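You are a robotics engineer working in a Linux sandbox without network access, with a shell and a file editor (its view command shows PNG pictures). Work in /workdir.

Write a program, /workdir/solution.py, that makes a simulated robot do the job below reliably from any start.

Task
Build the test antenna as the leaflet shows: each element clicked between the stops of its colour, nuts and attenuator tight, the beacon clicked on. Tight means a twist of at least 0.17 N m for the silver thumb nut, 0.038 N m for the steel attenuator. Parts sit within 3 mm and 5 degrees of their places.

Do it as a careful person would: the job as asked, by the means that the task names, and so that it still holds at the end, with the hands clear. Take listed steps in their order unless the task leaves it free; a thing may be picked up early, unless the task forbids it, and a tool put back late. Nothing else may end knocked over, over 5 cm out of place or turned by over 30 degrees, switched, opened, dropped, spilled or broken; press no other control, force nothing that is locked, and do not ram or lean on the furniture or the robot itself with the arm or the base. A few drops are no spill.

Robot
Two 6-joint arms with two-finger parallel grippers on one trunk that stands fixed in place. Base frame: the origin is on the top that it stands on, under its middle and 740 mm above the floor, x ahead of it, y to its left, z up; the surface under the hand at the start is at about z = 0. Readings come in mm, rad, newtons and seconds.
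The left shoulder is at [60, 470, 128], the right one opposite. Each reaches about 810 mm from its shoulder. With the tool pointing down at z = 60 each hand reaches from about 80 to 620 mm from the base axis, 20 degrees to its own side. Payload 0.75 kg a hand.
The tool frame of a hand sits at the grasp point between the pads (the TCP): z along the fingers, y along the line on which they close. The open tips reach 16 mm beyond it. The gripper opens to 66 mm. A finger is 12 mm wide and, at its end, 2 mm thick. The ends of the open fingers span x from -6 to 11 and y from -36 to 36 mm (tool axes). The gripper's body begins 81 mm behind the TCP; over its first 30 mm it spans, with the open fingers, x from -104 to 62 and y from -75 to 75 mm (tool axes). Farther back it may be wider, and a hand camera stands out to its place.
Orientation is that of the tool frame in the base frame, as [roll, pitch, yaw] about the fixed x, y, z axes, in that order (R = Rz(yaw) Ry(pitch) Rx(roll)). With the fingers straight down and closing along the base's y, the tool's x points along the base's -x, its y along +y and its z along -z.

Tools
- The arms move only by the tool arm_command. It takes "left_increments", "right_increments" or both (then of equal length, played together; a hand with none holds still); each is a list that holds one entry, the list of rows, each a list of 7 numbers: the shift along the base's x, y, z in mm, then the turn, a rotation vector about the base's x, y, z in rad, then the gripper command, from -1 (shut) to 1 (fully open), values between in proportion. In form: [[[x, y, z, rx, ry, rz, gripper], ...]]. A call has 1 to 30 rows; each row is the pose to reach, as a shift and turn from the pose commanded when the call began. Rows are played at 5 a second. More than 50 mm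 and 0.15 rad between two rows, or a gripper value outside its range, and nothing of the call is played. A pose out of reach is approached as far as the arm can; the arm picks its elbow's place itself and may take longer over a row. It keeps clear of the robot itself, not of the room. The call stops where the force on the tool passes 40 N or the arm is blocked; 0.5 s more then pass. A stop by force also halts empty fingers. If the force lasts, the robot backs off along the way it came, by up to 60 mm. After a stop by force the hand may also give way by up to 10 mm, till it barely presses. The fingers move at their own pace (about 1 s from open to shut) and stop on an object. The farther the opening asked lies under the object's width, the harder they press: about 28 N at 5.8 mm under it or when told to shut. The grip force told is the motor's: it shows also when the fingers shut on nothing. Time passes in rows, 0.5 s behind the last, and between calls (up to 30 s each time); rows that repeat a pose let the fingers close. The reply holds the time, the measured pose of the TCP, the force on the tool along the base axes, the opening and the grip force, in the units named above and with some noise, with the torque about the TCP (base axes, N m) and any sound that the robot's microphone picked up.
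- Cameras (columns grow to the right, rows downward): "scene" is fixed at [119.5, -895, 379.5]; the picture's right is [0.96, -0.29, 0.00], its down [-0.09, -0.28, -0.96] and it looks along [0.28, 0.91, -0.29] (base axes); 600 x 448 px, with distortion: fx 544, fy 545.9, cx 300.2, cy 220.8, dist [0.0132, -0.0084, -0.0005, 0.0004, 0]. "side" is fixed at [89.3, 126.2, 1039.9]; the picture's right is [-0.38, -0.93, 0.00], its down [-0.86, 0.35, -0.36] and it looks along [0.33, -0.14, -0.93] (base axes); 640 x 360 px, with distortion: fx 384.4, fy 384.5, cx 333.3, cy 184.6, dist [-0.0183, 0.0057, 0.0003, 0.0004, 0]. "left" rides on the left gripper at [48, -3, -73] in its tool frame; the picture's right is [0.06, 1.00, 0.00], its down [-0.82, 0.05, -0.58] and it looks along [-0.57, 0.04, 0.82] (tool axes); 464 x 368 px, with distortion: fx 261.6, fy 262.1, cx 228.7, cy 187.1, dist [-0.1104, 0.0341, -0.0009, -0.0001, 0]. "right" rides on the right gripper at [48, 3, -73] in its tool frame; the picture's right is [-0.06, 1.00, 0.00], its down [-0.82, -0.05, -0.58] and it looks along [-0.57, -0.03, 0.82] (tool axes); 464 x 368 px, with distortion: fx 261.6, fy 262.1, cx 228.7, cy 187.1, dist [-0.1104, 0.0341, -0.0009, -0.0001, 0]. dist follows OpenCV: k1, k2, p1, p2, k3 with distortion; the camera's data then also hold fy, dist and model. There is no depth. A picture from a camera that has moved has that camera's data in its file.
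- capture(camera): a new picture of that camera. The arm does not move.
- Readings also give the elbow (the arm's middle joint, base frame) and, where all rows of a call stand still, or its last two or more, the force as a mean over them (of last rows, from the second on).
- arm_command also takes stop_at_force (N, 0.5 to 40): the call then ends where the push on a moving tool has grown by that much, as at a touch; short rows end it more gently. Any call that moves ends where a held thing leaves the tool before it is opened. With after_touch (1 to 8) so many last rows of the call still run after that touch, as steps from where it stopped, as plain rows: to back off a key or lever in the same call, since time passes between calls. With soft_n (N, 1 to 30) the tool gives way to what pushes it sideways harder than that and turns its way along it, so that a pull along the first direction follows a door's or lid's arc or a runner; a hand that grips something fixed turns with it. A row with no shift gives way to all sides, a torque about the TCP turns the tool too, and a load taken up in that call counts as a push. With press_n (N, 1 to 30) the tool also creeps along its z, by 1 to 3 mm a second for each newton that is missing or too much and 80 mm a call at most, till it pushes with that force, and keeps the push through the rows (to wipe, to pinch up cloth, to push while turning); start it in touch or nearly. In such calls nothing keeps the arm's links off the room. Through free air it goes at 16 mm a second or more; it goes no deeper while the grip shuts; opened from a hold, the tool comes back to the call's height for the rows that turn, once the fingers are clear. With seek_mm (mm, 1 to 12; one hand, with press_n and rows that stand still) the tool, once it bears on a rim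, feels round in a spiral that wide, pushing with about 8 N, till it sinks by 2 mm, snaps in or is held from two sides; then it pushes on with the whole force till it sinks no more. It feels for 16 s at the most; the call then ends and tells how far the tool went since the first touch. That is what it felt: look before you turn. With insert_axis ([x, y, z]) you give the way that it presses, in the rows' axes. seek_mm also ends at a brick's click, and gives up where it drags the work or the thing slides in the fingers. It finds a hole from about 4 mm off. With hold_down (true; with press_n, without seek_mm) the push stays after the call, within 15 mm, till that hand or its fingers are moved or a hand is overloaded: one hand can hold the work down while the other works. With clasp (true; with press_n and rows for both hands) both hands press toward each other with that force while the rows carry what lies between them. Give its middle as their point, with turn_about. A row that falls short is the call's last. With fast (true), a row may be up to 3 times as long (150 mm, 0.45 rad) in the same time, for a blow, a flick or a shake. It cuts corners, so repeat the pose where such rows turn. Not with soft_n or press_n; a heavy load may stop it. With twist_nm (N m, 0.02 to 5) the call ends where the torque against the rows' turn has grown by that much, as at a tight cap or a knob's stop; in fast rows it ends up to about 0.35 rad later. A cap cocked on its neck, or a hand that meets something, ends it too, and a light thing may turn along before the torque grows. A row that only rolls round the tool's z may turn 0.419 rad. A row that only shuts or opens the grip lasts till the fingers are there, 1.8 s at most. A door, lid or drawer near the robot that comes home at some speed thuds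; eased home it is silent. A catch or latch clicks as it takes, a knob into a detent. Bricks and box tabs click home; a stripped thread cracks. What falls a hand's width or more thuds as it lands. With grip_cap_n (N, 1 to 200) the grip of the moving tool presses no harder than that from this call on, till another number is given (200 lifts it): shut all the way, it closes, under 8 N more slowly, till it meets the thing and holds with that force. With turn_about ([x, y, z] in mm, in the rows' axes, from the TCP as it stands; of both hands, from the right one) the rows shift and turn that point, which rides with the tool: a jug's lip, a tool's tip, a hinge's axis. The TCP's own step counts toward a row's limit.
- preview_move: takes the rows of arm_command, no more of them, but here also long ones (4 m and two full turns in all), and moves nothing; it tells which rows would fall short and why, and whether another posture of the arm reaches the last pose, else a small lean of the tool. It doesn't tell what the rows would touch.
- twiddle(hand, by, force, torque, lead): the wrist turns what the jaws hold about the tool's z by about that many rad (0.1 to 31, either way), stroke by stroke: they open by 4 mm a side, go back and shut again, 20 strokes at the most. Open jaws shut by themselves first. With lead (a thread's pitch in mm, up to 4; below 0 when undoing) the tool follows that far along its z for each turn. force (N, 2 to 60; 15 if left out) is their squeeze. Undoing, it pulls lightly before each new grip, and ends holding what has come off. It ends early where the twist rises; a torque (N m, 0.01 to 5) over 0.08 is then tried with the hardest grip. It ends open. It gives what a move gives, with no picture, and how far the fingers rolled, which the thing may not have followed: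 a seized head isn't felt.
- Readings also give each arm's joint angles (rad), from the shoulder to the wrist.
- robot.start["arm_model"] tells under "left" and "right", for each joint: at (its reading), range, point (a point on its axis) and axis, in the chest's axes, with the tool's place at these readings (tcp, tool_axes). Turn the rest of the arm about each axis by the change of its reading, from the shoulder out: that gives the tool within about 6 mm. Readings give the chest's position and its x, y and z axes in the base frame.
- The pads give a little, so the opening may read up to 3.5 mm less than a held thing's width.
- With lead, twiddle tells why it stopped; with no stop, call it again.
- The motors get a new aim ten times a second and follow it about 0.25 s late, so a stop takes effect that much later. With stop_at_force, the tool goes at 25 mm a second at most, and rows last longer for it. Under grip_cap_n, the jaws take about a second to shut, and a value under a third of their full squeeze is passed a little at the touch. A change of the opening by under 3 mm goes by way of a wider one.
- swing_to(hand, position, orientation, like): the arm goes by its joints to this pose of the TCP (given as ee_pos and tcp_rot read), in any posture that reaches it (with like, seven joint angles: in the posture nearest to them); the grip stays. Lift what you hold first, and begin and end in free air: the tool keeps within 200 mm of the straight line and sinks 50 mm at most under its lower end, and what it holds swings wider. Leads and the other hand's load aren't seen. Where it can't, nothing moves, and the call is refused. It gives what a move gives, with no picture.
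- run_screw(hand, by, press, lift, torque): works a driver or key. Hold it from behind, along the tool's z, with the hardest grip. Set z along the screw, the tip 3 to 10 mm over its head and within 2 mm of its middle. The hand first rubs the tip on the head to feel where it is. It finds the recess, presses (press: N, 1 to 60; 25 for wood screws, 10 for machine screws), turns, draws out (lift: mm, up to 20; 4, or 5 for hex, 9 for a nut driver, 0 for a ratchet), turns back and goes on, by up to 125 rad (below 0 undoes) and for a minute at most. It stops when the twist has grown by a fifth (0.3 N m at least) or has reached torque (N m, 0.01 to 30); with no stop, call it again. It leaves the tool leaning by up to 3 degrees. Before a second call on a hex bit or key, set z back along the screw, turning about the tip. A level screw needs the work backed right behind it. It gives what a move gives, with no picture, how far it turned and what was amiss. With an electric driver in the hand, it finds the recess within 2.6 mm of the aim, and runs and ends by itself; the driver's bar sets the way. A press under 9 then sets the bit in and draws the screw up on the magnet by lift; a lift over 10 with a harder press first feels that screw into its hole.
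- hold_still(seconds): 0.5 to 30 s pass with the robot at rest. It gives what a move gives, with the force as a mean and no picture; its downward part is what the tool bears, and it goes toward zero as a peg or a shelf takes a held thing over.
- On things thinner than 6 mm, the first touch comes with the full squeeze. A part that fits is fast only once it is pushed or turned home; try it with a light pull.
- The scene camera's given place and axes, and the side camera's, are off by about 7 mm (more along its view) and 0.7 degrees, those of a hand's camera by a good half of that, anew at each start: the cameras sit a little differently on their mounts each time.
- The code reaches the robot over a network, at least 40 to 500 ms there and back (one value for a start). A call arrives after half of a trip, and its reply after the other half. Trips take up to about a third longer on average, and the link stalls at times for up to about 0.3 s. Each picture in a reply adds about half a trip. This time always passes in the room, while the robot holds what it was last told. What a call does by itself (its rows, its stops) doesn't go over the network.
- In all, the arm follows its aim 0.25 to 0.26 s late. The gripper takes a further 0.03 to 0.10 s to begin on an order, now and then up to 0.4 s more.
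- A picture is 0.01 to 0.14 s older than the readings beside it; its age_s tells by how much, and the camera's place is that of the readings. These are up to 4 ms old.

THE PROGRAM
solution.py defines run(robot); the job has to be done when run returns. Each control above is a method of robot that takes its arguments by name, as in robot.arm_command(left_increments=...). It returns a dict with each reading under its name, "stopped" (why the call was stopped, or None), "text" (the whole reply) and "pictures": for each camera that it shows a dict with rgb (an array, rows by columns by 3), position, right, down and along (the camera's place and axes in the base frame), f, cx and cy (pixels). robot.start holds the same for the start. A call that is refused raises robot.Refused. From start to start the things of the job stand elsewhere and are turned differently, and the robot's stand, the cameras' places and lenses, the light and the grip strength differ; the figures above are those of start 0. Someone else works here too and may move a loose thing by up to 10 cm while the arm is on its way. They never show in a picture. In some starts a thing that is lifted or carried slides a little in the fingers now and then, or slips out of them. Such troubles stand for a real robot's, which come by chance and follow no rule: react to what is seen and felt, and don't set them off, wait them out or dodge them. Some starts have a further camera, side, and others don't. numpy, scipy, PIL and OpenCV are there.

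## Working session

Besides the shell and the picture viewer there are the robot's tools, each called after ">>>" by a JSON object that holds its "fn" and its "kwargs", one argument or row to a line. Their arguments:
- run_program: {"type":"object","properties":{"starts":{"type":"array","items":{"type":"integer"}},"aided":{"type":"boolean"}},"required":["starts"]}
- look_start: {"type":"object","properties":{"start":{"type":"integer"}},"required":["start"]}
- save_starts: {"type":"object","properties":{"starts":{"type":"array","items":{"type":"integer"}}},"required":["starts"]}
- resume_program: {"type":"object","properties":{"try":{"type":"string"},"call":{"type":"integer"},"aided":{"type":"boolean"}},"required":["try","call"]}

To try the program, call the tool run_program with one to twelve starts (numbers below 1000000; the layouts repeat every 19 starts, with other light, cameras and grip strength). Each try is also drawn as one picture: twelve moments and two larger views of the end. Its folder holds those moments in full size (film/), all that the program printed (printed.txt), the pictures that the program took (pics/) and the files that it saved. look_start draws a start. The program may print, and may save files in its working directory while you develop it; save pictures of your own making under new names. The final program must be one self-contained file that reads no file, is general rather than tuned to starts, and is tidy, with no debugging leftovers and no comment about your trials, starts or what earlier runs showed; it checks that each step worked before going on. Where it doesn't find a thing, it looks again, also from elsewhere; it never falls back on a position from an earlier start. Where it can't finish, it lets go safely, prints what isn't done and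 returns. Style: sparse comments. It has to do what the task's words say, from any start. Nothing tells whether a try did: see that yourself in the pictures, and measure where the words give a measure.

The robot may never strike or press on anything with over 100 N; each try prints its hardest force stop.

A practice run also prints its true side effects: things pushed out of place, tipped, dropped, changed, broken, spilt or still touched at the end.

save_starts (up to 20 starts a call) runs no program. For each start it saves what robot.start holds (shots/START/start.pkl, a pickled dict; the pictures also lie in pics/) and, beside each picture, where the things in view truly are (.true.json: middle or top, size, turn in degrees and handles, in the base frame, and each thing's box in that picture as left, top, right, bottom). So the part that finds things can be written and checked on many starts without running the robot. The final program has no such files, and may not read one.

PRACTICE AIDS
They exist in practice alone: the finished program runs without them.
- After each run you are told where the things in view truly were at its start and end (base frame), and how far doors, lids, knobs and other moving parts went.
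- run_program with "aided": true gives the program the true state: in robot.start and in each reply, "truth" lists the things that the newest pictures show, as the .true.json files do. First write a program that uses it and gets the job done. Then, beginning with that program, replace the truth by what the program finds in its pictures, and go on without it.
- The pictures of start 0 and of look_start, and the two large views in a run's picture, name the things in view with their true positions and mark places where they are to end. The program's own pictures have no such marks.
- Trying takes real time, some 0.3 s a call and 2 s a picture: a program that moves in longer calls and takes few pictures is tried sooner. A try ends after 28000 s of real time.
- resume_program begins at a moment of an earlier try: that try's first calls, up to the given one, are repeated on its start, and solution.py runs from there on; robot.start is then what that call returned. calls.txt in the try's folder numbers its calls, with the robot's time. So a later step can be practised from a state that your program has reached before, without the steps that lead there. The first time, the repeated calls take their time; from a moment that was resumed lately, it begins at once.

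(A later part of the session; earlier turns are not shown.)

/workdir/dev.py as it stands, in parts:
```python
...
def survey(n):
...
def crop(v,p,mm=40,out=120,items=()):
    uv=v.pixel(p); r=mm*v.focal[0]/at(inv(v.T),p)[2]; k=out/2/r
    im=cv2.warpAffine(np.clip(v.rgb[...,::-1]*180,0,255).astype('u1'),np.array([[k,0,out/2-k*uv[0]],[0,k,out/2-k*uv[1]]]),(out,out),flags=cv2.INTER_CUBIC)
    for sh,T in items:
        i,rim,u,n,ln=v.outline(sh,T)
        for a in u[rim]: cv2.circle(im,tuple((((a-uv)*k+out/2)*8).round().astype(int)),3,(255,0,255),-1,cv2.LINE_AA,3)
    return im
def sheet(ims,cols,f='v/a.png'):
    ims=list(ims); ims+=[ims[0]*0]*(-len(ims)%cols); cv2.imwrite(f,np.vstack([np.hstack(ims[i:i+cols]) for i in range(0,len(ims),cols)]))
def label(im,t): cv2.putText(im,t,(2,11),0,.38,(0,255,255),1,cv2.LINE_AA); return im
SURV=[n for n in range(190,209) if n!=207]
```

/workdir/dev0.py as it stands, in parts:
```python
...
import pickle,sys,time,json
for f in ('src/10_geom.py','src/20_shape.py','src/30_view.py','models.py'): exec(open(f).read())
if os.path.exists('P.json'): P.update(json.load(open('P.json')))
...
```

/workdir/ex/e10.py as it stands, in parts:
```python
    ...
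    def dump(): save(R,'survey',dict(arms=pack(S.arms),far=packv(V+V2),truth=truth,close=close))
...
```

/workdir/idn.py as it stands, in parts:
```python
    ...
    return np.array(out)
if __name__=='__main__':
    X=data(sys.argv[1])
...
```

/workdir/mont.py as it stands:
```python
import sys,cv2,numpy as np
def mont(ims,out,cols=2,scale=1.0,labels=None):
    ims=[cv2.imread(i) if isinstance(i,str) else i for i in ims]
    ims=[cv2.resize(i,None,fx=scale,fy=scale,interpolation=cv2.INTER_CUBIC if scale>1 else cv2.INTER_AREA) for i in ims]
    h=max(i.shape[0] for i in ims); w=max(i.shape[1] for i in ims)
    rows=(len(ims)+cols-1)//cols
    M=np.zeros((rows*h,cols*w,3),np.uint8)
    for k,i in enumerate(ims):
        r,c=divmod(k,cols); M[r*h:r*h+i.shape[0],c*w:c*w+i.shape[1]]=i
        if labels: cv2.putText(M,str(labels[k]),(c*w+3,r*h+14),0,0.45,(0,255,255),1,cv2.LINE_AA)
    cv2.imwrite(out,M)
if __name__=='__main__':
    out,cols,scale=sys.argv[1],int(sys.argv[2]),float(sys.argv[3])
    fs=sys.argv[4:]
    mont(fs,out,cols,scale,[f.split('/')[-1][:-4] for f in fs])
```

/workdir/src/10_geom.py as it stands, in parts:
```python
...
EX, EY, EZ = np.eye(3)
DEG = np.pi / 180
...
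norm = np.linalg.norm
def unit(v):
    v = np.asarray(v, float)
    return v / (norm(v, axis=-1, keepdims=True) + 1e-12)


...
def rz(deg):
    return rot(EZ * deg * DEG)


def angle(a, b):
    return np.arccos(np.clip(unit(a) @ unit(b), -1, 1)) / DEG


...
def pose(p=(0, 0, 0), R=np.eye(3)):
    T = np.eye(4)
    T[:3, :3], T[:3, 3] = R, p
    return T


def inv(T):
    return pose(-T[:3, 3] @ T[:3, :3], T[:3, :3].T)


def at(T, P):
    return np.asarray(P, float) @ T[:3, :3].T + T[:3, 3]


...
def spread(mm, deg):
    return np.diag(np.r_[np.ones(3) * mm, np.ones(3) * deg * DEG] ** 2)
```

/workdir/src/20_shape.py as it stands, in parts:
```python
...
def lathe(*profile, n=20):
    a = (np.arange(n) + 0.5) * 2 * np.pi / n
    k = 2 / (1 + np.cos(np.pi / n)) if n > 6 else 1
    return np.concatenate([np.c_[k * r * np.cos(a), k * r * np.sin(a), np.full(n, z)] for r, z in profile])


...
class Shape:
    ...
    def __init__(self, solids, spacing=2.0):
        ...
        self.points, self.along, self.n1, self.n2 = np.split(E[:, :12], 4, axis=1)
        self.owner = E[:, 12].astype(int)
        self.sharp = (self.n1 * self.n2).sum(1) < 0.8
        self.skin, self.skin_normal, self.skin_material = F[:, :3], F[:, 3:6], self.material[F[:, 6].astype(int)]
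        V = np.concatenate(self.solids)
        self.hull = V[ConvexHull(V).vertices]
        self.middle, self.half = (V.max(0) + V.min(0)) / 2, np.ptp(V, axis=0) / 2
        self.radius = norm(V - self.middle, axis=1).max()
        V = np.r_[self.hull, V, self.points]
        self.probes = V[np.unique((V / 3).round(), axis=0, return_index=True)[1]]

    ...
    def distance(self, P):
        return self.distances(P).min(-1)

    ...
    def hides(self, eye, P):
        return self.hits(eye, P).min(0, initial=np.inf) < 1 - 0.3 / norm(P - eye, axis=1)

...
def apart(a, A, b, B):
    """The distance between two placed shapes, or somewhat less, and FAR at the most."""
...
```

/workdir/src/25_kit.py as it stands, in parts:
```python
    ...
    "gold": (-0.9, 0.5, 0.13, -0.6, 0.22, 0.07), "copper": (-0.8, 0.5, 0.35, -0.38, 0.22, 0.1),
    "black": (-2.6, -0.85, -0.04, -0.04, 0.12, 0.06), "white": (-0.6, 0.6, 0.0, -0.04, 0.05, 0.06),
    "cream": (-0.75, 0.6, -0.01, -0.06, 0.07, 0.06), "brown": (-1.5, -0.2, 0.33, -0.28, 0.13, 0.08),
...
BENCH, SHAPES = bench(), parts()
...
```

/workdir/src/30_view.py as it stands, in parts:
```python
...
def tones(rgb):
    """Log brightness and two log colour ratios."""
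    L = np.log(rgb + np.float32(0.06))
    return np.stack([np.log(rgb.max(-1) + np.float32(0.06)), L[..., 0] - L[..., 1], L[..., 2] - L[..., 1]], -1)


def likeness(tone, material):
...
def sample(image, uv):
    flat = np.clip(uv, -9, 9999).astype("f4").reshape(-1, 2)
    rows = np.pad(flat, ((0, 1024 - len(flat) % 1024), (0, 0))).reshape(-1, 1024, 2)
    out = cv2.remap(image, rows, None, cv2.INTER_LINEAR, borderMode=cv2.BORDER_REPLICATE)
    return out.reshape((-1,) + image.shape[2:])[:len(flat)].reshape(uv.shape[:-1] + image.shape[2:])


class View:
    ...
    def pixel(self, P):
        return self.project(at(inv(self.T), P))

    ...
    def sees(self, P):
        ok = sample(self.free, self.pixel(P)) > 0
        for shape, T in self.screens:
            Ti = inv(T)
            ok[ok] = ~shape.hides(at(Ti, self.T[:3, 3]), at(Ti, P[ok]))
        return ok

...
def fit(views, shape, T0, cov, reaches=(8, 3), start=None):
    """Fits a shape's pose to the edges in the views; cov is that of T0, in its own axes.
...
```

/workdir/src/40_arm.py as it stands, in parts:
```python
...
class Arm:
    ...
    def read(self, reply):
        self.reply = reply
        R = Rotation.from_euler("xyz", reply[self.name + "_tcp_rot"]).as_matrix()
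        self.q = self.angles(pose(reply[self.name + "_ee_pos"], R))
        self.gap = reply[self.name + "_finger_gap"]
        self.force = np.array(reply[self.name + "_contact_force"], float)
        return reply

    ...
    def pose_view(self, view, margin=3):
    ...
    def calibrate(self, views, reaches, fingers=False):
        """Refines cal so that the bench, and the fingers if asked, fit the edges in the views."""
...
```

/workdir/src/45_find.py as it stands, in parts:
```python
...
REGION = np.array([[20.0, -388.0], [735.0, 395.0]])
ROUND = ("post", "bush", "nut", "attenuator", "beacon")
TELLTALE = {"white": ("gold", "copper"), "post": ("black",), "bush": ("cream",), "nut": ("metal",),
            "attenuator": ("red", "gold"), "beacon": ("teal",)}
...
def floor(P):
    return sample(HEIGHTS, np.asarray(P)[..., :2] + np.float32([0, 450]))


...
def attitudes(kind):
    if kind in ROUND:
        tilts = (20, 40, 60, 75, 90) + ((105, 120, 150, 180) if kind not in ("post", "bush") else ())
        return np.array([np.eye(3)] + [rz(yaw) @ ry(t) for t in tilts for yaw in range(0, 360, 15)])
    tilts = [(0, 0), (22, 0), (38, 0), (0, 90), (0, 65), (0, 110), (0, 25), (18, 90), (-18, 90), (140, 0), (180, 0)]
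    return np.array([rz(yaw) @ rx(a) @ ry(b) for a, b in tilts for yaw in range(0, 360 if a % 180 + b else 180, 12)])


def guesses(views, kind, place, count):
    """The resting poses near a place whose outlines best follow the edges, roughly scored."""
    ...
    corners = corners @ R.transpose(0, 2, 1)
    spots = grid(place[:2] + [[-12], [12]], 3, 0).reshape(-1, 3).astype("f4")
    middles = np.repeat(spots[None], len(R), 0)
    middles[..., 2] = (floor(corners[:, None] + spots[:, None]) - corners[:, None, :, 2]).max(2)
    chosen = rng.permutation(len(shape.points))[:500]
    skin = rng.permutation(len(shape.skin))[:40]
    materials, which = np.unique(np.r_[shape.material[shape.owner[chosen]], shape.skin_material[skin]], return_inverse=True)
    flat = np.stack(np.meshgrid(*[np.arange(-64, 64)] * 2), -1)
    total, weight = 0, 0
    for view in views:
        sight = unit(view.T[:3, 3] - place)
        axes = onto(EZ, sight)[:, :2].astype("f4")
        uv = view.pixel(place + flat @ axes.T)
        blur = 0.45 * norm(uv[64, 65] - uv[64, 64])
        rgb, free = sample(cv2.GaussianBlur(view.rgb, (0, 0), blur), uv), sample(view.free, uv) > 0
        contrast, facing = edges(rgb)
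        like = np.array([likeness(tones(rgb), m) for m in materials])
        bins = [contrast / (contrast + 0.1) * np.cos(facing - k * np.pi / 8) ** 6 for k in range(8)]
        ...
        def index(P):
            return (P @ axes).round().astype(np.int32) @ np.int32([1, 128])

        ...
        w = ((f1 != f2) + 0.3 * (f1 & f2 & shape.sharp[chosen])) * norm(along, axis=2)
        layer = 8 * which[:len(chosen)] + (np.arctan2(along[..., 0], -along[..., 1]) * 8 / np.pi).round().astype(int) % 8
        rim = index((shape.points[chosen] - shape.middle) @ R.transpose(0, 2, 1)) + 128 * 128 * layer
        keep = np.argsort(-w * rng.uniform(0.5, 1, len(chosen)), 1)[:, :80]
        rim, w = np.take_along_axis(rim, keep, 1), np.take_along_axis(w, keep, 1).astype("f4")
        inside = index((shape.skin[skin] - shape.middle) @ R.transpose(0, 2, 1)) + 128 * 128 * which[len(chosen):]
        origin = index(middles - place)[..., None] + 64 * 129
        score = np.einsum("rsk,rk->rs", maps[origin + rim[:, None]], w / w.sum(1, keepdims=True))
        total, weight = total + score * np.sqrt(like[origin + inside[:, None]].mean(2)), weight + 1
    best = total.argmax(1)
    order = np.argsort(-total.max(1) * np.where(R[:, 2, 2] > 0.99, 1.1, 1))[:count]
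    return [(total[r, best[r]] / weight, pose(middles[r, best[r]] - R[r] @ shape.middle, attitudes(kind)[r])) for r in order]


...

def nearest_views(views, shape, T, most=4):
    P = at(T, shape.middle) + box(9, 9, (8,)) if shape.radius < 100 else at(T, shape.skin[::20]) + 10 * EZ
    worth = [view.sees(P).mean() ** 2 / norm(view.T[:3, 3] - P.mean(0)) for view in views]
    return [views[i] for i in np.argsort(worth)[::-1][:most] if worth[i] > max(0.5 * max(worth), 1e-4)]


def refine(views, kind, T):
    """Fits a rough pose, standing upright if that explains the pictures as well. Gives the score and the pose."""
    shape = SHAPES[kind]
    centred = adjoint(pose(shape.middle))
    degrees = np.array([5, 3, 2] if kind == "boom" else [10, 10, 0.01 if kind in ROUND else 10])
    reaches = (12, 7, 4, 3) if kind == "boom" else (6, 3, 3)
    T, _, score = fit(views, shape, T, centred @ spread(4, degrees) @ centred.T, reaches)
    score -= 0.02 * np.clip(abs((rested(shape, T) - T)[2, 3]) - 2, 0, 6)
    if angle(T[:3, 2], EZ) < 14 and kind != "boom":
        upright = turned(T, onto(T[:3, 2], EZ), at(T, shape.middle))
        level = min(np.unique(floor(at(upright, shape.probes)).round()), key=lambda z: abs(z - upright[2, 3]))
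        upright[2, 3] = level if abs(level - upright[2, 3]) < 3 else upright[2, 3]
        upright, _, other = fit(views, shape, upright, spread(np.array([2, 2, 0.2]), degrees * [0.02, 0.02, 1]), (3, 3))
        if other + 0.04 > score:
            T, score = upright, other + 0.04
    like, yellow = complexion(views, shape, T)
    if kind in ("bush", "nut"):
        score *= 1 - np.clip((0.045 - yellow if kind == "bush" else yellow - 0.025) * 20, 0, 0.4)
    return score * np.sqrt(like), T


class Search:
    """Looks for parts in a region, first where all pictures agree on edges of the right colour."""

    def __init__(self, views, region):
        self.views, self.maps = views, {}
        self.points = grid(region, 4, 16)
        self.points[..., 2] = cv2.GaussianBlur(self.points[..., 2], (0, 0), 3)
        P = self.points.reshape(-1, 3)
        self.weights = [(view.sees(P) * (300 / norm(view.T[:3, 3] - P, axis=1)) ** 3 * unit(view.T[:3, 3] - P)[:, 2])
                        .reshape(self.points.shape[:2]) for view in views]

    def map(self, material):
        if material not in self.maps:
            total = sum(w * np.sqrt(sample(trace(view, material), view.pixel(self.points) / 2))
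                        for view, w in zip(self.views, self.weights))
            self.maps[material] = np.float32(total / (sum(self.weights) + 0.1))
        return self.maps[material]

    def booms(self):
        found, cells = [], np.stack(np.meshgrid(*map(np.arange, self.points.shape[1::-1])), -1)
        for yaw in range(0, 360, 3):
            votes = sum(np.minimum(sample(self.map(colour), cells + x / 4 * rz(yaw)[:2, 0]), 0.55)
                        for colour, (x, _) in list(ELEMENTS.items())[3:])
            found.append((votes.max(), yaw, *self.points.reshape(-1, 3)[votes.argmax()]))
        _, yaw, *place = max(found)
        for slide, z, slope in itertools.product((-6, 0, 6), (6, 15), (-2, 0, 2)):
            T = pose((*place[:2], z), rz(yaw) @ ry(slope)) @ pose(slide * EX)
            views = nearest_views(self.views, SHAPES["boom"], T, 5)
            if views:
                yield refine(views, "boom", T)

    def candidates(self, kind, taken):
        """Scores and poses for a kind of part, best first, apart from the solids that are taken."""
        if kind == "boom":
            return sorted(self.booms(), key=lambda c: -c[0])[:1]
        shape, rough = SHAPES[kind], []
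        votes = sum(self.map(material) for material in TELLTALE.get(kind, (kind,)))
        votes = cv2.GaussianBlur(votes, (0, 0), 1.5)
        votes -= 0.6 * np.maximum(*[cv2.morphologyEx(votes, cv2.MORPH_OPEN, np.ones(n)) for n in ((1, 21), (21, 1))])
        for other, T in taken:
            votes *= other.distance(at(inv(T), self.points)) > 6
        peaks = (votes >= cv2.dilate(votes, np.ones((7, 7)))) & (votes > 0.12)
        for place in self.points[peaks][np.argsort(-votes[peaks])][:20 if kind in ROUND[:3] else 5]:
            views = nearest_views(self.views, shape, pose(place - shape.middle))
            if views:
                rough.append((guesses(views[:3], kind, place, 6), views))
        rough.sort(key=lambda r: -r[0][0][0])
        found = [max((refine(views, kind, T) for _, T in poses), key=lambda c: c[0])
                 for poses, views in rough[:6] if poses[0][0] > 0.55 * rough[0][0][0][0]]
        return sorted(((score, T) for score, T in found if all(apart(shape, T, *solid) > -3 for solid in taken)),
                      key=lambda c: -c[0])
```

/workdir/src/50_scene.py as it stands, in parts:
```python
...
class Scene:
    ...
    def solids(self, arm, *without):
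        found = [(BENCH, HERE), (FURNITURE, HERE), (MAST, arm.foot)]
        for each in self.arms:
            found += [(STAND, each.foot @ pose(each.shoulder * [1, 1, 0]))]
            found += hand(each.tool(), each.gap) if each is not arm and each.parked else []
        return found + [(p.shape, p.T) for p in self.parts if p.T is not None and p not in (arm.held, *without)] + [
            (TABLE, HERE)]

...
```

View /workdir/start0/pics/000_scene.png

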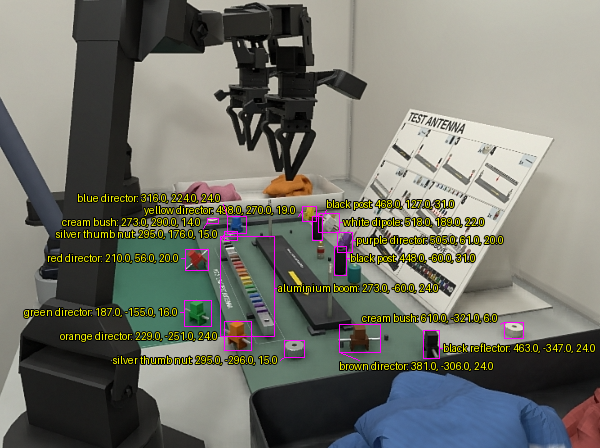

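```bash
cd /workdir && python3 - <<'E'
import re
def sub(f,a,b):
    s=open(f).read(); assert a in s,(f,a); open(f,'w').write(s.replace(a,b))
sub('src/20_shape.py','V = np.r_[self.hull, V, self.points]','V = np.r_[self.hull, V, self.points, [solid.mean(0) for solid in self.solids]]')
sub('src/25_kit.py','"black": (-2.6, -0.85, -0.04, -0.04, 0.12, 0.06)','"black": (-2.6, -0.85, -0.1, -0.06, 0.17, 0.07)')
s=open('src/45_find.py').read()
a=s.index('    best = total.argmax(1)')
b=s.index('def nearest_views')
s=s[:a]+'''    best, order = total.argmax(1), np.argsort(-total.max(1))
    upright = R[order, 2, 2] > 0.99
    return [(total[r, best[r]] / len(views), pose(middles[r, best[r]] - R[r] @ shape.middle, attitudes(kind)[r]))
            for r in [*order[upright][:2], *order[~upright][:count]]]


def complexion(views, shape, T):
    """How well each material shows where it should, and how yellow the part is where it isn't overexposed."""
    like, yellow, materials = [], [np.zeros(1)], []
    for view in views:
        eye = at(inv(T), view.T[:3, 3])
        ok = ((unit(eye - shape.skin) * shape.skin_normal).sum(1) > 0.35) & view.sees(at(T, shape.skin))
        ok[ok] = ~shape.hides(eye, shape.skin[ok])
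        uv = view.pixel(at(T, shape.skin[ok]))
        tone = tones(sample(view.rgb, uv))
        materials += shape.skin_material[ok].tolist()
        like += likeness(tone, shape.skin_material[ok]).tolist()
        yellow.append((tone @ [0, 0.5, -1])[sample(view.raw, uv).max(1, initial=0) < 210])
    if not like:
        return 0, 0
    count = np.bincount(materials)
    share = (np.bincount(materials, like) + 1) / (count + 2)
    return np.exp(np.average(np.log(share), weights=count ** 0.5)), np.median(np.concatenate(yellow))


'''+s[b:]
s=s.replace('''    total, weight = 0, 0
''','''    total = 0
''').replace('total, weight = total + score * np.sqrt(like[origin + inside[:, None]].mean(2)), weight + 1','total = total + score * np.sqrt(like[origin + inside[:, None]].mean(2))')
a=s.index('    def candidates(')
s=s[:a]+'''    def seeds(self, kind):
        votes = sum(self.map(material) for material in TELLTALE.get(kind, (kind,)))
        votes = cv2.GaussianBlur(votes, (0, 0), 1.5)
        votes -= 0.6 * np.maximum(*[cv2.morphologyEx(votes, cv2.MORPH_OPEN, np.ones(n)) for n in ((1, 25), (25, 1))])
        for shape, T in self.taken:
            votes *= shape.distance(at(inv(T), self.points)) > 5
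        peaks = (votes >= cv2.dilate(votes, np.ones((7, 7)))) & (votes > 0.12)
        return self.points[peaks][np.argsort(-votes[peaks])][:28 if kind in PALE_OR_DARK else 6]

    def candidates(self, kind):
        shape, rough = SHAPES[kind], []
        for place in self.seeds(kind):
            views = nearest_views(self.views, shape, pose(place - shape.middle))
            if views:
                poses = guesses(views[:3], kind, place, 5)
                rough.append((max(score for score, _ in poses), poses, views))
        rough.sort(key=lambda r: -r[0])
        for best, poses, views in rough[:10]:
            if best > 0.5 * rough[0][0]:
                yield from (refine(views, kind, T) for score, T in poses if score > 0.7 * best)

    def find(self, kinds):
        """The best readings of the pictures, as (kind, score, pose), with no two things in one place."""
        kinds, found = list(kinds), []
        for group in ({"boom"} & set(kinds), set(kinds) - {"boom"}):
            options = [(kind, *c) for kind in sorted(group) for c in (self.booms() if kind == "boom" else self.candidates(kind))]
            for kind, score, T in sorted(options, key=lambda option: -option[1]):
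                if kind in kinds and score > 0.33 and all(apart(SHAPES[kind], T, *solid) > -3 for solid in self.taken):
                    kinds.remove(kind)
                    found.append((kind, score, T))
                    self.taken.append((SHAPES[kind], T))
        return found
'''
s=s.replace('''    def __init__(self, views, region):
        self.views, self.maps = views, {}''','''    def __init__(self, views, region, taken):
        self.views, self.maps, self.taken = views, {}, list(taken)''')
s=s.replace('TELLTALE = {"white": ("gold", "copper")','PALE_OR_DARK = ("post", "bush", "nut", "black", "white")\nTELLTALE = {"white": ("gold", "copper")')
s=s.replace('''        if other + 0.04 > score:
            T, score = upright, other + 0.04''','''        if other + 0.07 > score:
            T, score = upright, other + 0.07''')
open('src/45_find.py','w').write(s+'\n\n')
E
cat > t8.py <<'E'
from dev import *
from multiprocessing import Pool
KINDS=list(SHAPES)+['post','bush','nut']
def one(n):
    S,V,tr,cl=survey(n); t0=time.time()
    for A in S.arms: A.calibrate([v for v in V[10:] if v.arm is A],(6,4,3))
    for v in V: v.arm.pose_view(v)
    X=Search(V,REGION,S.solids(S.arms[0])[1:-1]); out=[]; ims=[]
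    F=X.find(KINDS); left=list(KINDS)
    for k,sc,T in F:
        sh=SHAPES[k]; left.remove(k); p=at(T,sh.middle); u=[t for t in tr if t['kind']==k]; s='%s %d'%(k[:3],100*sc); tilt=angle(T[:3,2],EZ); bad=sc<.55
        if u:
            t=min(u,key=lambda t:norm(t['centre']-p)); e=norm((t['centre']-p)[:2]); dy=(np.arctan2(T[1,0],T[0,0])/DEG-t['yaw']+90)%180-90
            if e>3 or abs(tilt-t['tilt'])>7 or (k not in ROUND and t['tilt']<10 and abs(dy)>5): s+='[!e%.0f T%.0f/%d y%.0f]'%(e,tilt,t['tilt'],dy); bad=True
        else: s+='(%.0f,%.0f T%.0f)'%(*p[:2],tilt)
        if bad:
            W=nearest_views(V,sh,T); out.append(s)
            ims.extend([label(crop(v,p,36,100,[(sh,T)]),'%d %s %d'%(n,k[:4],100*sc)) for v in W[:2]]+[np.zeros((100,100,3),'u1')]*(2-len(W)))
    pickle.dump(F,open(f'v/found{n}.pkl','wb'))
    return '%d %.0fs '%(n,time.time()-t0)+'|'.join(out)+(' MISSING %s'%left if left else ''),ims
if __name__=='__main__':
    I=[]
    for s,ims in Pool(2).imap(one,[int(a) for a in sys.argv[1:]] or SURV): print(s,flush=True); I+=ims
    sheet(I[:140],14)
E
timeout 575 python3 t8.py
```

```text
190 54s 
191 59s boo 53
192 50s nut 82[!e252 T0/0 y-75]|bus 40[!e252 T0/0 y83]
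193 54s 
194 53s bus 49[!e3 T88/0 y50] MISSING ['post']
195 54s 
196 50s 
197 53s nut 62[!e135 T0/0 y-11]|bus 51[!e355 T81/0 y89]
198 59s boo 54
199 53s boo 52|nut 84[!e136 T0/0 y79]|bus 39[!e136 T0/0 y-70]
200 52s boo 53[!e1 T14/2 y-0]
201 56s 
202 51s 
203 53s 
204 51s boo 54|bus 82[!e1 T17/0 y7]
205 46s whi 35[!e3 T18/0 y-4]
206 55s 
208 52s 
```

View /workdir/v/a.png

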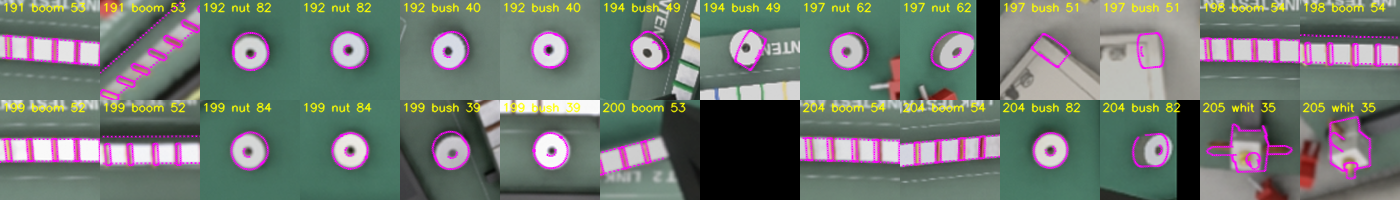

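```bash
cd /workdir && cat > t9.py <<'E'
from dev import *
I={'nut':[],'bush':[]}
for n in SURV:
    S,V,tr,cl=survey(n)
    for t,W in cl:
        if t['kind'] in I and t['tilt']<10:
            v=min(W,key=lambda v:unit(v.T[:3,3]-t['centre'])[2])
            I[t['kind']].append(label(crop(v,t['centre'],20,140),'%d %s'%(n,t['kind'])))
sheet(I['nut'][:18]+I['bush'][:18],9)
E
python3 t9.py
```

```text
(no output)
```

View /workdir/v/a.png

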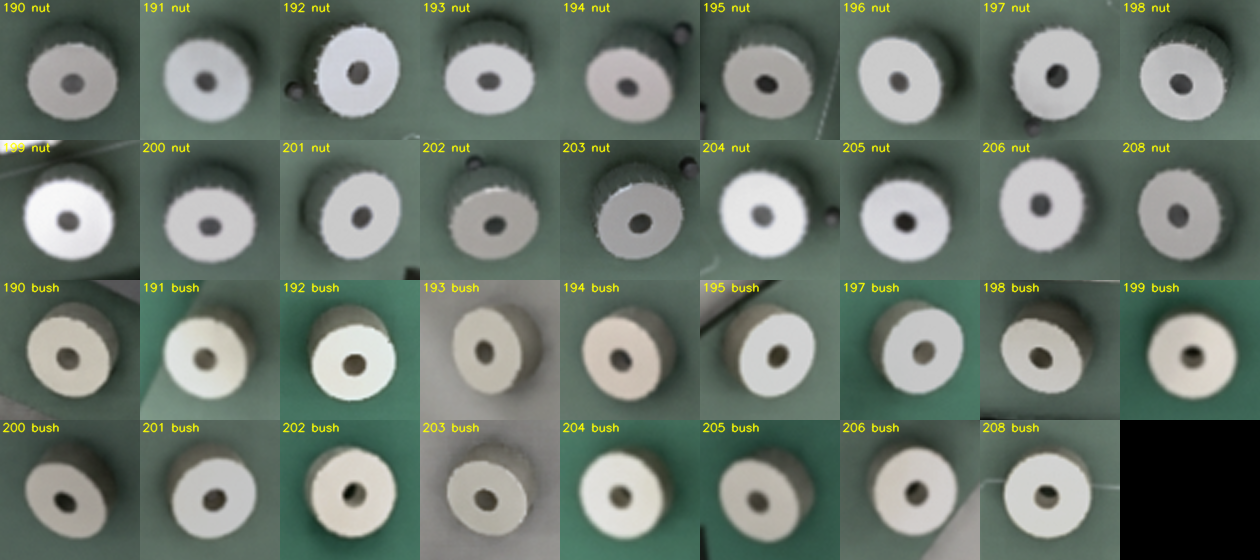

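```bash
cd /workdir && cat > t9.py <<'E'
from dev import *
def feat(views,top):
    H=[];Tp=[]
    for v in views:
        for L,P in ((H,np.r_[lathe((1,0),n=6),lathe((2,0),n=12)]),(Tp,np.r_[lathe((6,0)),lathe((9,0))])):
            P=P+top; P=P[v.sees(P)]; uv=v.pixel(P); ok=sample(v.raw,uv).max(1,initial=0)<215
            L+=list((tones(sample(v.rgb,uv))@[0,.5,-1])[ok])
    return np.mean(H), np.mean(Tp) if len(Tp)>10 else np.nan
for n in SURV:
    S,V,tr,cl=survey(n); s='%d '%n
    for A in S.arms: A.calibrate([v for v in V[10:] if v.arm is A],(6,4,3))
    for v in V+[v for _,W in cl for v in W]: v.arm.pose_view(v)
    for tag,L in (('far',[(t,None) for t in tr]),('close',cl)):
        s+=' | '
        for t,W in sorted(L,key=lambda l:l[0]['kind']):
            if t['kind'] in ('nut','bush') and t['tilt']<10:
                sh=SHAPES[t['kind']]; T=pose(t['centre']-sh.middle); W=W or nearest_views(V,sh,T); T=fit(W,sh,T,spread(1.5,.1),(5,3))[0]
                s+='%s %3.0f %3.0f  '%(t['kind'][0],*(100*np.array(feat(W,at(T,[0,0,2*sh.middle[2]])))))
    print(s)
E
python3 t9.py
```

```text
190  | b  15   7  b  15   7  n  -0 nan  n  -0  -1   | b  15   8  n   0   2  
191  | b   9 nan  b   7 nan  n  -2 nan  n  -1 nan   | b  17 nan  n  -1 nan  
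192  | b  15 nan  b  14 nan  n   4   0  n   1  -0   | b  27 nan  n  18  -2  
193  | b  14   8  b  12 nan  n  -1 nan  n  -2  -3   | b  20 nan  n  -1 nan  
194  | b   9   8  b   6 nan  n  -3   1  n  -2 nan   | b   8   9  n  -5   1  
195  | b  18 nan  b  15 nan  n   1 nan  n   1 nan   | b  22 nan  n   3   3  
196  | b  13 nan  n  -2 nan  n  -0  -1   | n   1   1  
197  | b  10 nan  b  17 nan  n  -1 nan  n   2 nan   | b  15 nan  n   0 nan  
198  | b  11 nan  b   9 nan  n  -1 nan  n  -0 nan   | b  17 nan  n  -2  -0  
199  | b  11 nan  b  14   8  n  -2  -2  n   0 nan   | b  18   6  n   6 nan  
200  | b   7 nan  b   3 nan  n  -3 nan  n  -2  -1   | b  14   6  n  -4 nan  
201  | b   9 nan  b  12 nan  n  -1 nan  n   2 nan   | b  14 nan  n   1 nan  
202  | b  12 nan  b  11 nan  n   1   3  n  -2 nan   | b  17 nan  n   2   3  
203  | b  18 nan  b  19 nan  n   5  -2  n   3  -3   | b  18   6  n   4  -0  
204  | b  16 nan  b  17 nan  n  -2 nan  n   0  -1   | b  20 nan  n   5 nan  
205  | b  12 nan  n   0 nan  n  -3 nan   | b  16   6  n   3 nan  
206  | b   9 nan  b   9 nan  n  -1   1  n  -3  -2   | b  17 nan  n  -2 nan  
208  | b  11 nan  b   7 nan  n  -1 nan  n  -2  -1   | b  13 nan  n  -0   1  
```

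```bash
cd /workdir && python3 - <<'E'
s=open('src/45_find.py').read()
a=s.index('def complexion'); b=s.index('def nearest_views')
s=s[:a]+'''def complexion(views, shape, T):
    """How well each material shows where it should."""
    like, materials = [], []
    for view in views:
        eye = at(inv(T), view.T[:3, 3])
        ok = ((unit(eye - shape.skin) * shape.skin_normal).sum(1) > 0.35) & view.sees(at(T, shape.skin))
        ok[ok] = ~shape.hides(eye, shape.skin[ok])
        materials += shape.skin_material[ok].tolist()
        like += likeness(tones(sample(view.rgb, view.pixel(at(T, shape.skin[ok])))), shape.skin_material[ok]).tolist()
    if not like:
        return 0
    count = np.bincount(materials)
    return np.exp(np.average(np.log((np.bincount(materials, like) + 1) / (count + 2)), weights=count ** 0.5))


def bore_tint(views, shape, T):
    """How yellow a disc's bore is: it tells a cream bush from a silver nut even where their tops are overexposed."""
    tints = [0]
    for view in nearest_views(views, shape, T):
        z = 2 * shape.middle[2] * (at(inv(T), view.T[:3, 3])[2] > 0)
        P = at(T, lathe((1.2, z), (2, z), n=10))
        tints += list(tones(sample(view.rgb, view.pixel(P[view.sees(P)]))) @ [0, 0.5, -1])
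    return np.mean(tints)


'''+s[b:]
a=s.index('    like, yellow = complexion'); b=s.index('class Search')
s=s[:a]+'''    return score * np.sqrt(complexion(views, shape, T)), T


'''+s[b:]
a=s.index('    def candidates(')
s=s[:a]+'''    def candidates(self, kind, places):
        shape, rough = SHAPES[kind], []
        for place in places:
            views = nearest_views(self.views, shape, pose(place - shape.middle))
            if views:
                poses = guesses(views[:3], kind, place, 5)
                rough.append((max(score for score, _ in poses), poses, views))
        rough.sort(key=lambda r: -r[0])
        for best, poses, views in rough[:10]:
            if best > 0.5 * rough[0][0]:
                yield from ((kind, *refine(views, kind, T)) for score, T in poses if score > 0.6 * best)

    def choose(self, options, kinds):
        chosen, wanted = [], [DISCS if kind in DISCS else kind for kind in kinds]
        for kind, score, T in sorted(options, key=lambda option: -option[1]):
            sort = DISCS if kind in DISCS else kind
            if sort in wanted and score > 0.33 and all(apart(SHAPES[kind], T, *solid) > -3 for solid in self.taken):
                wanted.remove(sort)
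                chosen.append((kind, score, T))
                self.taken.append((SHAPES[kind], T))
        return chosen

    def find(self, kinds):
        """The best reading of the pictures, as a list of (kind, score, pose), with no two things in one place."""
        found = self.choose(self.booms(), kinds) if "boom" in kinds else []
        found += self.choose([option for kind in sorted(set(kinds) - {"boom"})
                              for option in self.candidates(kind, self.seeds(kind))], kinds)
        discs = sorted((bore_tint(self.views, SHAPES[kind], T), i) for i, (kind, _, T) in enumerate(found) if kind in DISCS)
        nuts = np.clip(sum(tint < 0.05 for tint, _ in discs), len(discs) - kinds.count("bush"), kinds.count("nut"))
        for rank, (_, i) in enumerate(discs):
            kind, (guess, _, T) = "nut" if rank < nuts else "bush", found[i]
            if kind != guess:
                found[i] = max(self.candidates(kind, [at(T, SHAPES[guess].middle)]), key=lambda option: option[1])
        return found
'''
s=s.replace('yield refine(views, "boom", T)','yield "boom", *refine(views, "boom", T)').replace('PALE_OR_DARK =','DISCS = ("bush", "nut")\nPALE_OR_DARK =')
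open('src/45_find.py','w').write(s+'\n\n')
E
cat > t9.py <<'E'
from dev import *
I=[]
for n,k in ((194,'bush'),(194,'post'),(205,'white'),(204,'bush')):
    S,V,tr,cl=survey(n)
    for A in S.arms: A.calibrate([v for v in V[10:] if v.arm is A],(6,4,3))
    for v in V: v.arm.pose_view(v)
    X=Search(V,REGION,S.solids(S.arms[0])[1:-1]); sd=X.seeds(k); sh=SHAPES[k]
    for t in tr:
        if t['kind']!=k: continue
        d=norm((sd-t['centre'])[:,:2],axis=1); i=d.argmin(); print(n,k,t['centre'],t['tilt'],t['yaw'],'seed',i,'%.0f'%d[i],'floor',floor(t['centre']))
        print('   ',[('%.2f'%s,'T%.0f'%angle(T[:3,2],EZ),'e%.0f'%norm(at(T,sh.middle)-t['centre'])) for _,s,T in X.candidates(k,[sd[i]])])
        T=pose(t['centre']-sh.middle,rz(t['yaw'])); W=nearest_views(V,sh,T); s,T=refine(W,k,T); print('    true %.2f'%s,complexion(W,sh,T))
        I+=[crop(v,t['centre'],40,110,[(sh,T)]) for v in W[:3]]+[np.zeros((110,110,3),'u1')]*(3-len(W))
sheet(I,12)
E
python3 t9.py
```

```text
194 bush [425. 236.  14.] 0 -27.0 seed 5 5 floor 8.0
    [('0.82', 'T1', 'e1'), ('0.81', 'T2', 'e1'), ('0.82', 'T2', 'e1'), ('0.83', 'T2', 'e1'), ('0.81', 'T1', 'e1'), ('0.77', 'T7', 'e2')]
    true 0.83 0.8628594387039523
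194 bush [238. -73.  14.] 0 8.0 seed 27 17 floor 8.0
    [('0.51', 'T83', 'e9'), ('0.54', 'T88', 'e8'), ('0.56', 'T88', 'e8'), ('0.46', 'T95', 'e5'), ('0.48', 'T70', 'e7')]
    true 0.88 0.9132707121981747
194 post [470. 130.  31.] 0 -128.0 seed 3 6 floor 8.0
    [('0.98', 'T0', 'e1'), ('0.98', 'T0', 'e1'), ('0.98', 'T0', 'e1'), ('0.98', 'T0', 'e1')]
    true 0.98 0.9444227065684444
194 post [161.  19.  23.] 0 -150.0 seed 1 8 floor 0.3
    [('0.83', 'T0', 'e1'), ('0.82', 'T0', 'e1'), ('0.82', 'T0', 'e1'), ('0.82', 'T0', 'e1'), ('0.82', 'T0', 'e1'), ('0.82', 'T0', 'e1')]
    true 0.83 0.7828345405801298
205 white [455. 320.  29.] 0 0.0 seed 5 20 floor 17.4
    [('0.29', 'T0', 'e12'), ('0.30', 'T0', 'e9'), ('0.30', 'T40', 'e13'), ('0.31', 'T43', 'e19'), ('0.35', 'T18', 'e3'), ('0.30', 'T43', 'e19'), ('0.32', 'T43', 'e18')]
    true 0.78 0.8132007811163748
204 bush [183. 193.   6.] 0 -82.0 seed 0 3 floor 0.3
    [('0.83', 'T0', 'e1'), ('0.83', 'T17', 'e2'), ('0.78', 'T18', 'e2'), ('0.79', 'T20', 'e2'), ('0.76', 'T17', 'e1'), ('0.77', 'T16', 'e1')]
    true 0.82 0.8949594672872261
204 bush [ 185. -312.    6.] 0 42.0 seed 1 10 floor 0.0
    [('0.86', 'T0', 'e1'), ('0.70', 'T24', 'e4'), ('0.70', 'T20', 'e4'), ('0.69', 'T24', 'e4'), ('0.87', 'T0', 'e1'), ('0.87', 'T0', 'e1')]
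    true 0.86 0.9093733411285142
```

View /workdir/v/a.png

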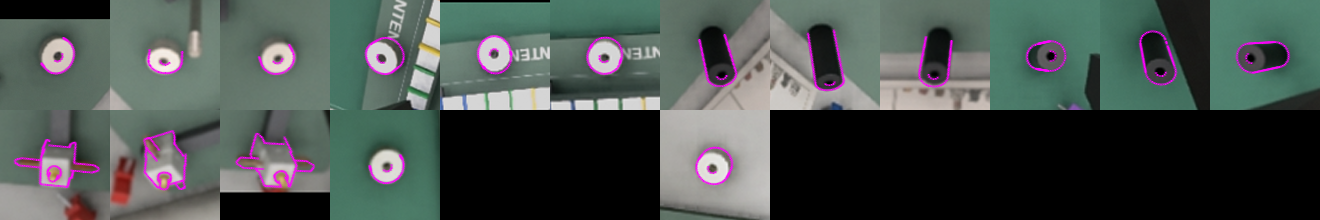

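```bash
cd /workdir && python3 - <<'E'
s=open('src/45_find.py').read()
a=s.index('    def seeds('); b=s.index('        discs = sorted(')
s=s[:a]+'''    def seeds(self, kind, effort):
        votes = sum(self.map(material) for material in TELLTALE.get(kind, (kind,)))
        votes = cv2.GaussianBlur(votes, (0, 0), 1.5)
        votes -= 0.6 * np.maximum(*[cv2.morphologyEx(votes, cv2.MORPH_OPEN, np.ones(n)) for n in ((1, 25), (25, 1))])
        for shape, T in self.taken:
            votes *= shape.distance(at(inv(T), self.points)) > 5
        if effort == 1:
            votes *= votes >= cv2.dilate(votes, np.ones((7, 7)))
        for _ in range(effort * (14 if kind in PALE_OR_DARK else 3)):
            if votes.max() > 0.1:
                place = self.points.reshape(-1, 3)[votes.argmax()]
                votes *= abs(self.points - place)[..., :2].max(2) > 13
                yield place

    def candidates(self, kind, places):
        shape, rough = SHAPES[kind], []
        for place in places:
            views = nearest_views(self.views, shape, pose(place - shape.middle))
            if views:
                poses = guesses(views[:3], kind, place, 5)
                rough.append((max(score for score, _ in poses), poses, views))
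        for best, poses, views in sorted(rough, key=lambda r: -r[0])[:2 + len(rough) // 4]:
            yield from ((kind, *refine(views, kind, T)) for score, T in poses if score >= 0.6 * best)

    def find(self, kinds):
        """The best reading of the pictures, as a list of (kind, score, pose), with no two things in one place."""
        def sort(kind):
            return DISCS if kind in DISCS else kind

        def choose(options, least):
            for kind, score, T in sorted(options, key=lambda option: -option[1]):
                if sort(kind) in wanted and score > least and all(apart(SHAPES[kind], T, *s) > -3 for s in self.taken):
                    wanted.remove(sort(kind))
                    found.append((kind, score, T))
                    self.taken.append((SHAPES[kind], T))

        found, wanted = [], [sort(kind) for kind in kinds]
        choose(self.booms() if "boom" in kinds else [], DOUBTFUL)
        for effort, least in ((1, SURE), (5, DOUBTFUL)):
            choose([option for kind in sorted(set(kinds) - {"boom"}) if sort(kind) in wanted
                    for option in self.candidates(kind, self.seeds(kind, effort))], least)
'''+s[b:]
s=s.replace('DISCS = ("bush", "nut")','DOUBTFUL, SURE = 0.35, 0.62\nDISCS = ("bush", "nut")').replace('if angle(T[:3, 2], EZ) < 14 and','if angle(T[:3, 2], EZ) < 20 and')
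open('src/45_find.py','w').write(s)
E
timeout 575 python3 t8.py
```

```text
190 45s 
191 44s boo 53
192 38s 
193 67s 
194 97s bus 69[!e174 T0/0 y-53]|nut 67[!e332 T79/0 y59]
195 42s 
196 68s 
197 62s 
198 77s boo 54
199 47s boo 52
200 40s boo 53[!e1 T14/2 y-0]
201 37s 
202 51s 
203 40s nut 66[!e319 T67/0 y90]
204 68s boo 54
205 33s 
206 40s 
208 69s 
```

View /workdir/v/a.png

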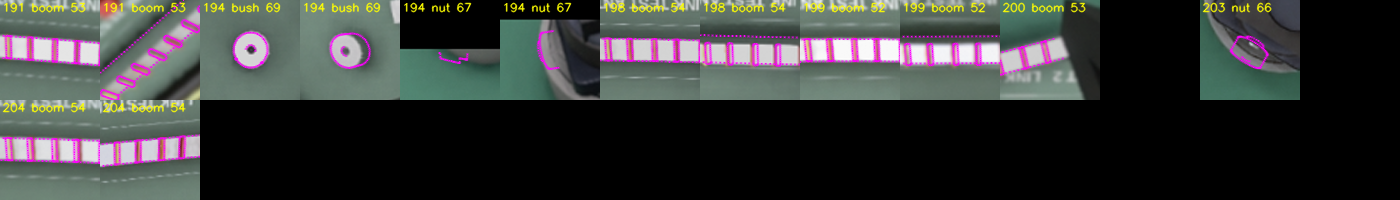

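```bash
cd /workdir && ls ex runs | tr '\n' ' '; grep -l "'boom'" ex/e*.py; cat ex/e2.py | head -50; echo ----; cat ex/e3.py; echo ----; cat ex/e7.py
```

```text
ex: base.py common.py e1.py e10.py e2.py e3.py e4.py e5.py e6.py e7.py e8.py e9.py prim.py  runs: 002_start1 003_start0 005_start1 006_start1 006_start101 006_start18 006_start23 007_start1 008_start1 008_start2 009_start2 010_start17 011_start17 012_start17 013_start17 014_start1 014_start17 015_start17 016_start17 017_start17 018_start17 019_start17 020_start17 021_start17 022_start5 023_start190 023_start191 023_start192 023_start193 023_start194 023_start195 023_start196 023_start197 023_start198 023_start199 024_start200 024_start201 024_start202 024_start203 024_start204 024_start205 024_start206 024_start207 024_start208 ex/e2.py
N0=156
def main(R):
    y0=-110; arms=L,Rr=unpack(R,'/workdir/runs/010_start17/state_bush.pkl')
    A=Rr; B=pose((273,0,15),rz(-90))
    for k in range(3):
        pick(A,'boom',B,2,180,15)
        if A.gap>5: break
    goal=pose((BASE_X,0,STUD_TOP),rz(-90))
    def ends(tag):
        P=A.tool()@A.held[1]; state(A,tag,goal); print('       ends',*(at(P,[[-STUD_Y,0,0],[STUD_Y,0,0]])-at(goal,[[-STUD_Y,0,0],[STUD_Y,0,0]])))
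    A.line(shifted(goal,[0,0,40])@inv(A.held[1])); A.line(shifted(goal,[0,0,14])@inv(A.held[1])); v=inhand(A,'hover'); ends('hover')
    S,info,sc=fit([v],BENCH,np.eye(4),adjoint(goal)@spread(1,.3)@adjoint(goal).T,(5,3)); print('bench',unstep(inv(goal)@S@goal)/U,sc); goal=S@goal
    T=goal@inv(A.held[1]); foot=A.held[1][:3,3]
    n=R.n; m=A.settle(shifted(T,[0,0,4]),foot,deg=(.4,.6,.15)); ends('settled %d'%(R.n-n))
    for z in (1,-3,-8,-15,-23):
        r=A.line(shifted(T,[0,0,z]),pace=3,stop_at_force=15); ends(z)
        if z==-8: inhand(A,'in')
        if r['stopped']: break
    letgo(A,15,60); A.look(); print('  truth',truth(R,'boom',goal[:3,3],y0)); park(A); save(R,'boom',pack(arms))
    A=L; pick(A,'nut',pose((295,236,8)),5,-45,24.6); T,goal=thread(A,1,-45,94.5,y0); save(R,'nut',pack(arms))
----
N0=209
def main(R):
    y0=-110; arms=L,Rr=unpack(R,'/workdir/runs/012_start17/state_nut.pkl'); A=L
    tip=np.array([BASE_X,STUD_Y,STUD_TOP])+[-.2,.1,0]; T=upright(A,tip,-45); goal=pose(tip)
    for z in (25,12,4): A.line(shifted(T,[0,0,z]),pace=5)
    for z in (-3,-4.5):
        r=A.line(shifted(T,[0,0,z]),pace=2,touching=True); state(A,z,goal)
    T=shifted(T,[0,0,-4])
    A.play([A.joints(shifted(turned(T,rz(-a),tip),[0,0,-a/360])) for a in np.arange(8,170,8)],touching=True); state(A,'first',goal)
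    z=at(A.tool(),TIP)[2]-1
    for k in range(11):
        A.grip(34); A.roll(2.8)
        G=pose([*tip[:2],z+15.9],DOWN); q=A.joints(G); q[5]=2.8; G=A.tool(q)
        n=R.n; A.settle(G,np.array([0,0,12.]),mm=(.8,.8,1.2),deg=(1,1,5),tries=4); st(A,'back %d'%(R.n-n),tip)
        A.grip(0,grip_cap_n=6)
        r=A.roll(-2.8,twist_nm=.1); st(A,'turn',tip); z-=.85
        if k>3 or r['stopped']: A.look(); print('  truth',truth(R,'nut',tip,y0))
        if r['stopped'] and k>3: break
    A.grip(34); A.roll(1.5); A.grip(0,grip_cap_n=200); st(A,'hard',tip); save(R,'seat',pack(arms))
    for k in range(12): roll(A,.03 if k<8 else .1); st(A,'tight',tip)
    A.look(); print('  truth',truth(R,'nut',tip,y0))
----
N0=370
def onto_top(A,sh,W,ztop,yaw,zs):
    R=A.robot; tip=at(W,[0,0,ztop]); T=upright(A,tip,yaw)
    fly(A,shifted(T,-20*T[:3,0]+[0,0,20])); A.line(shifted(T,-20*T[:3,0]+[0,0,12])); v=inhand(A,'hover')
    S,info,sc=fit([v],sh,W,spread(np.array([1,1,.4]),np.array([.3,.3,1])),(5,3)); print('  target',(S-W)[:3,3],'%.2f'%sc); snap(R,'target',v,[(sh,S)])
    tip=at(S,[0,0,ztop]); T=upright(A,tip,yaw); goal=pose(tip)
    for z in zs:
        r=A.line(shifted(T,[0,0,z]),pace=3,touching=z<1); state(A,z,goal)
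        if 'snap' in r['text']: break
    return T,goal,tip
def main(R):
    y0=-110; arms=L,Rr=unpack(R,'/workdir/runs/019_start17/state_dip.pkl'); A=Rr; yaw=150
    pick(A,'attenuator',pose((433,22,8)),12,yaw,13.6)
    W=BOOM@pose((ELEMENTS['white'][0],0,BOOM_SIDE-LEG+.8))
    T,goal,tip=onto_top(A,SHAPES['white'],W,39,yaw,(10,4,-1,-3,-5)); inhand(A,'on')
    T=shifted(T,[0,0,(A.tool()-T)[2,3]-1])
    A.play([A.joints(shifted(turned(T,rz(-a),tip),[0,0,-a/360])) for a in np.arange(8,230,8)],touching=True); state(A,'first',goal)
    z=at(A.tool(),TIP)[2]-1
    for k in range(8):
        A.grip(24); A.roll(-2.8)
        G=pose([*tip[:2],z+15.9],DOWN); q=A.joints(G); q[5]=-2.8; G=A.tool(q)
        n=R.n; A.settle(G,np.array([0,0,12.]),mm=(.8,.8,1.2),deg=(1,1,5),tries=4); st(A,'back %d'%(R.n-n),tip)
        v=A.look(); print('  truth',truth(R,'atten',tip,y0),truth(R,'dipole',tip,y0))
        A.grip(0,grip_cap_n=5)
        r=A.roll(2.8,twist_nm=.04); st(A,'turn',tip); z-=.5
        if r['stopped'] and k>1: break
    A.grip(24); A.roll(0); A.settle(shifted(A.tool(),np.r_[tip[:2],z]-at(A.tool(),[1.5,0,15.9]))); v=A.look(); snap(R,'seat',v,[]); print('  truth',truth(R,'atten',tip,y0)); A.grip(0,grip_cap_n=200); st(A,'hard',tip); save(R,'seat',pack(arms))
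    for k in range(12): roll(A,.04 if k<8 else .15); st(A,'tight',tip)
    A.look(); print('  truth',truth(R,'atten',tip,y0)); letgo(A,14,30); up(A)
    t=truth(R,'atten',tip,y0); W=pose([*tip[:2],t[0][2]-17 if t else tip[2]-5])
    pick(A,'beacon',pose((450,-60,8)),22,yaw,21.4); up(A,200)
    onto_top(A,SHAPES['attenuator'],W,34,yaw,(10,4,-1,-3,-5,-7,-9,-11)); inhand(A,'on'); letgo(A,22,20); A.look(); print(truth(R,'beacon',tip,y0))
```

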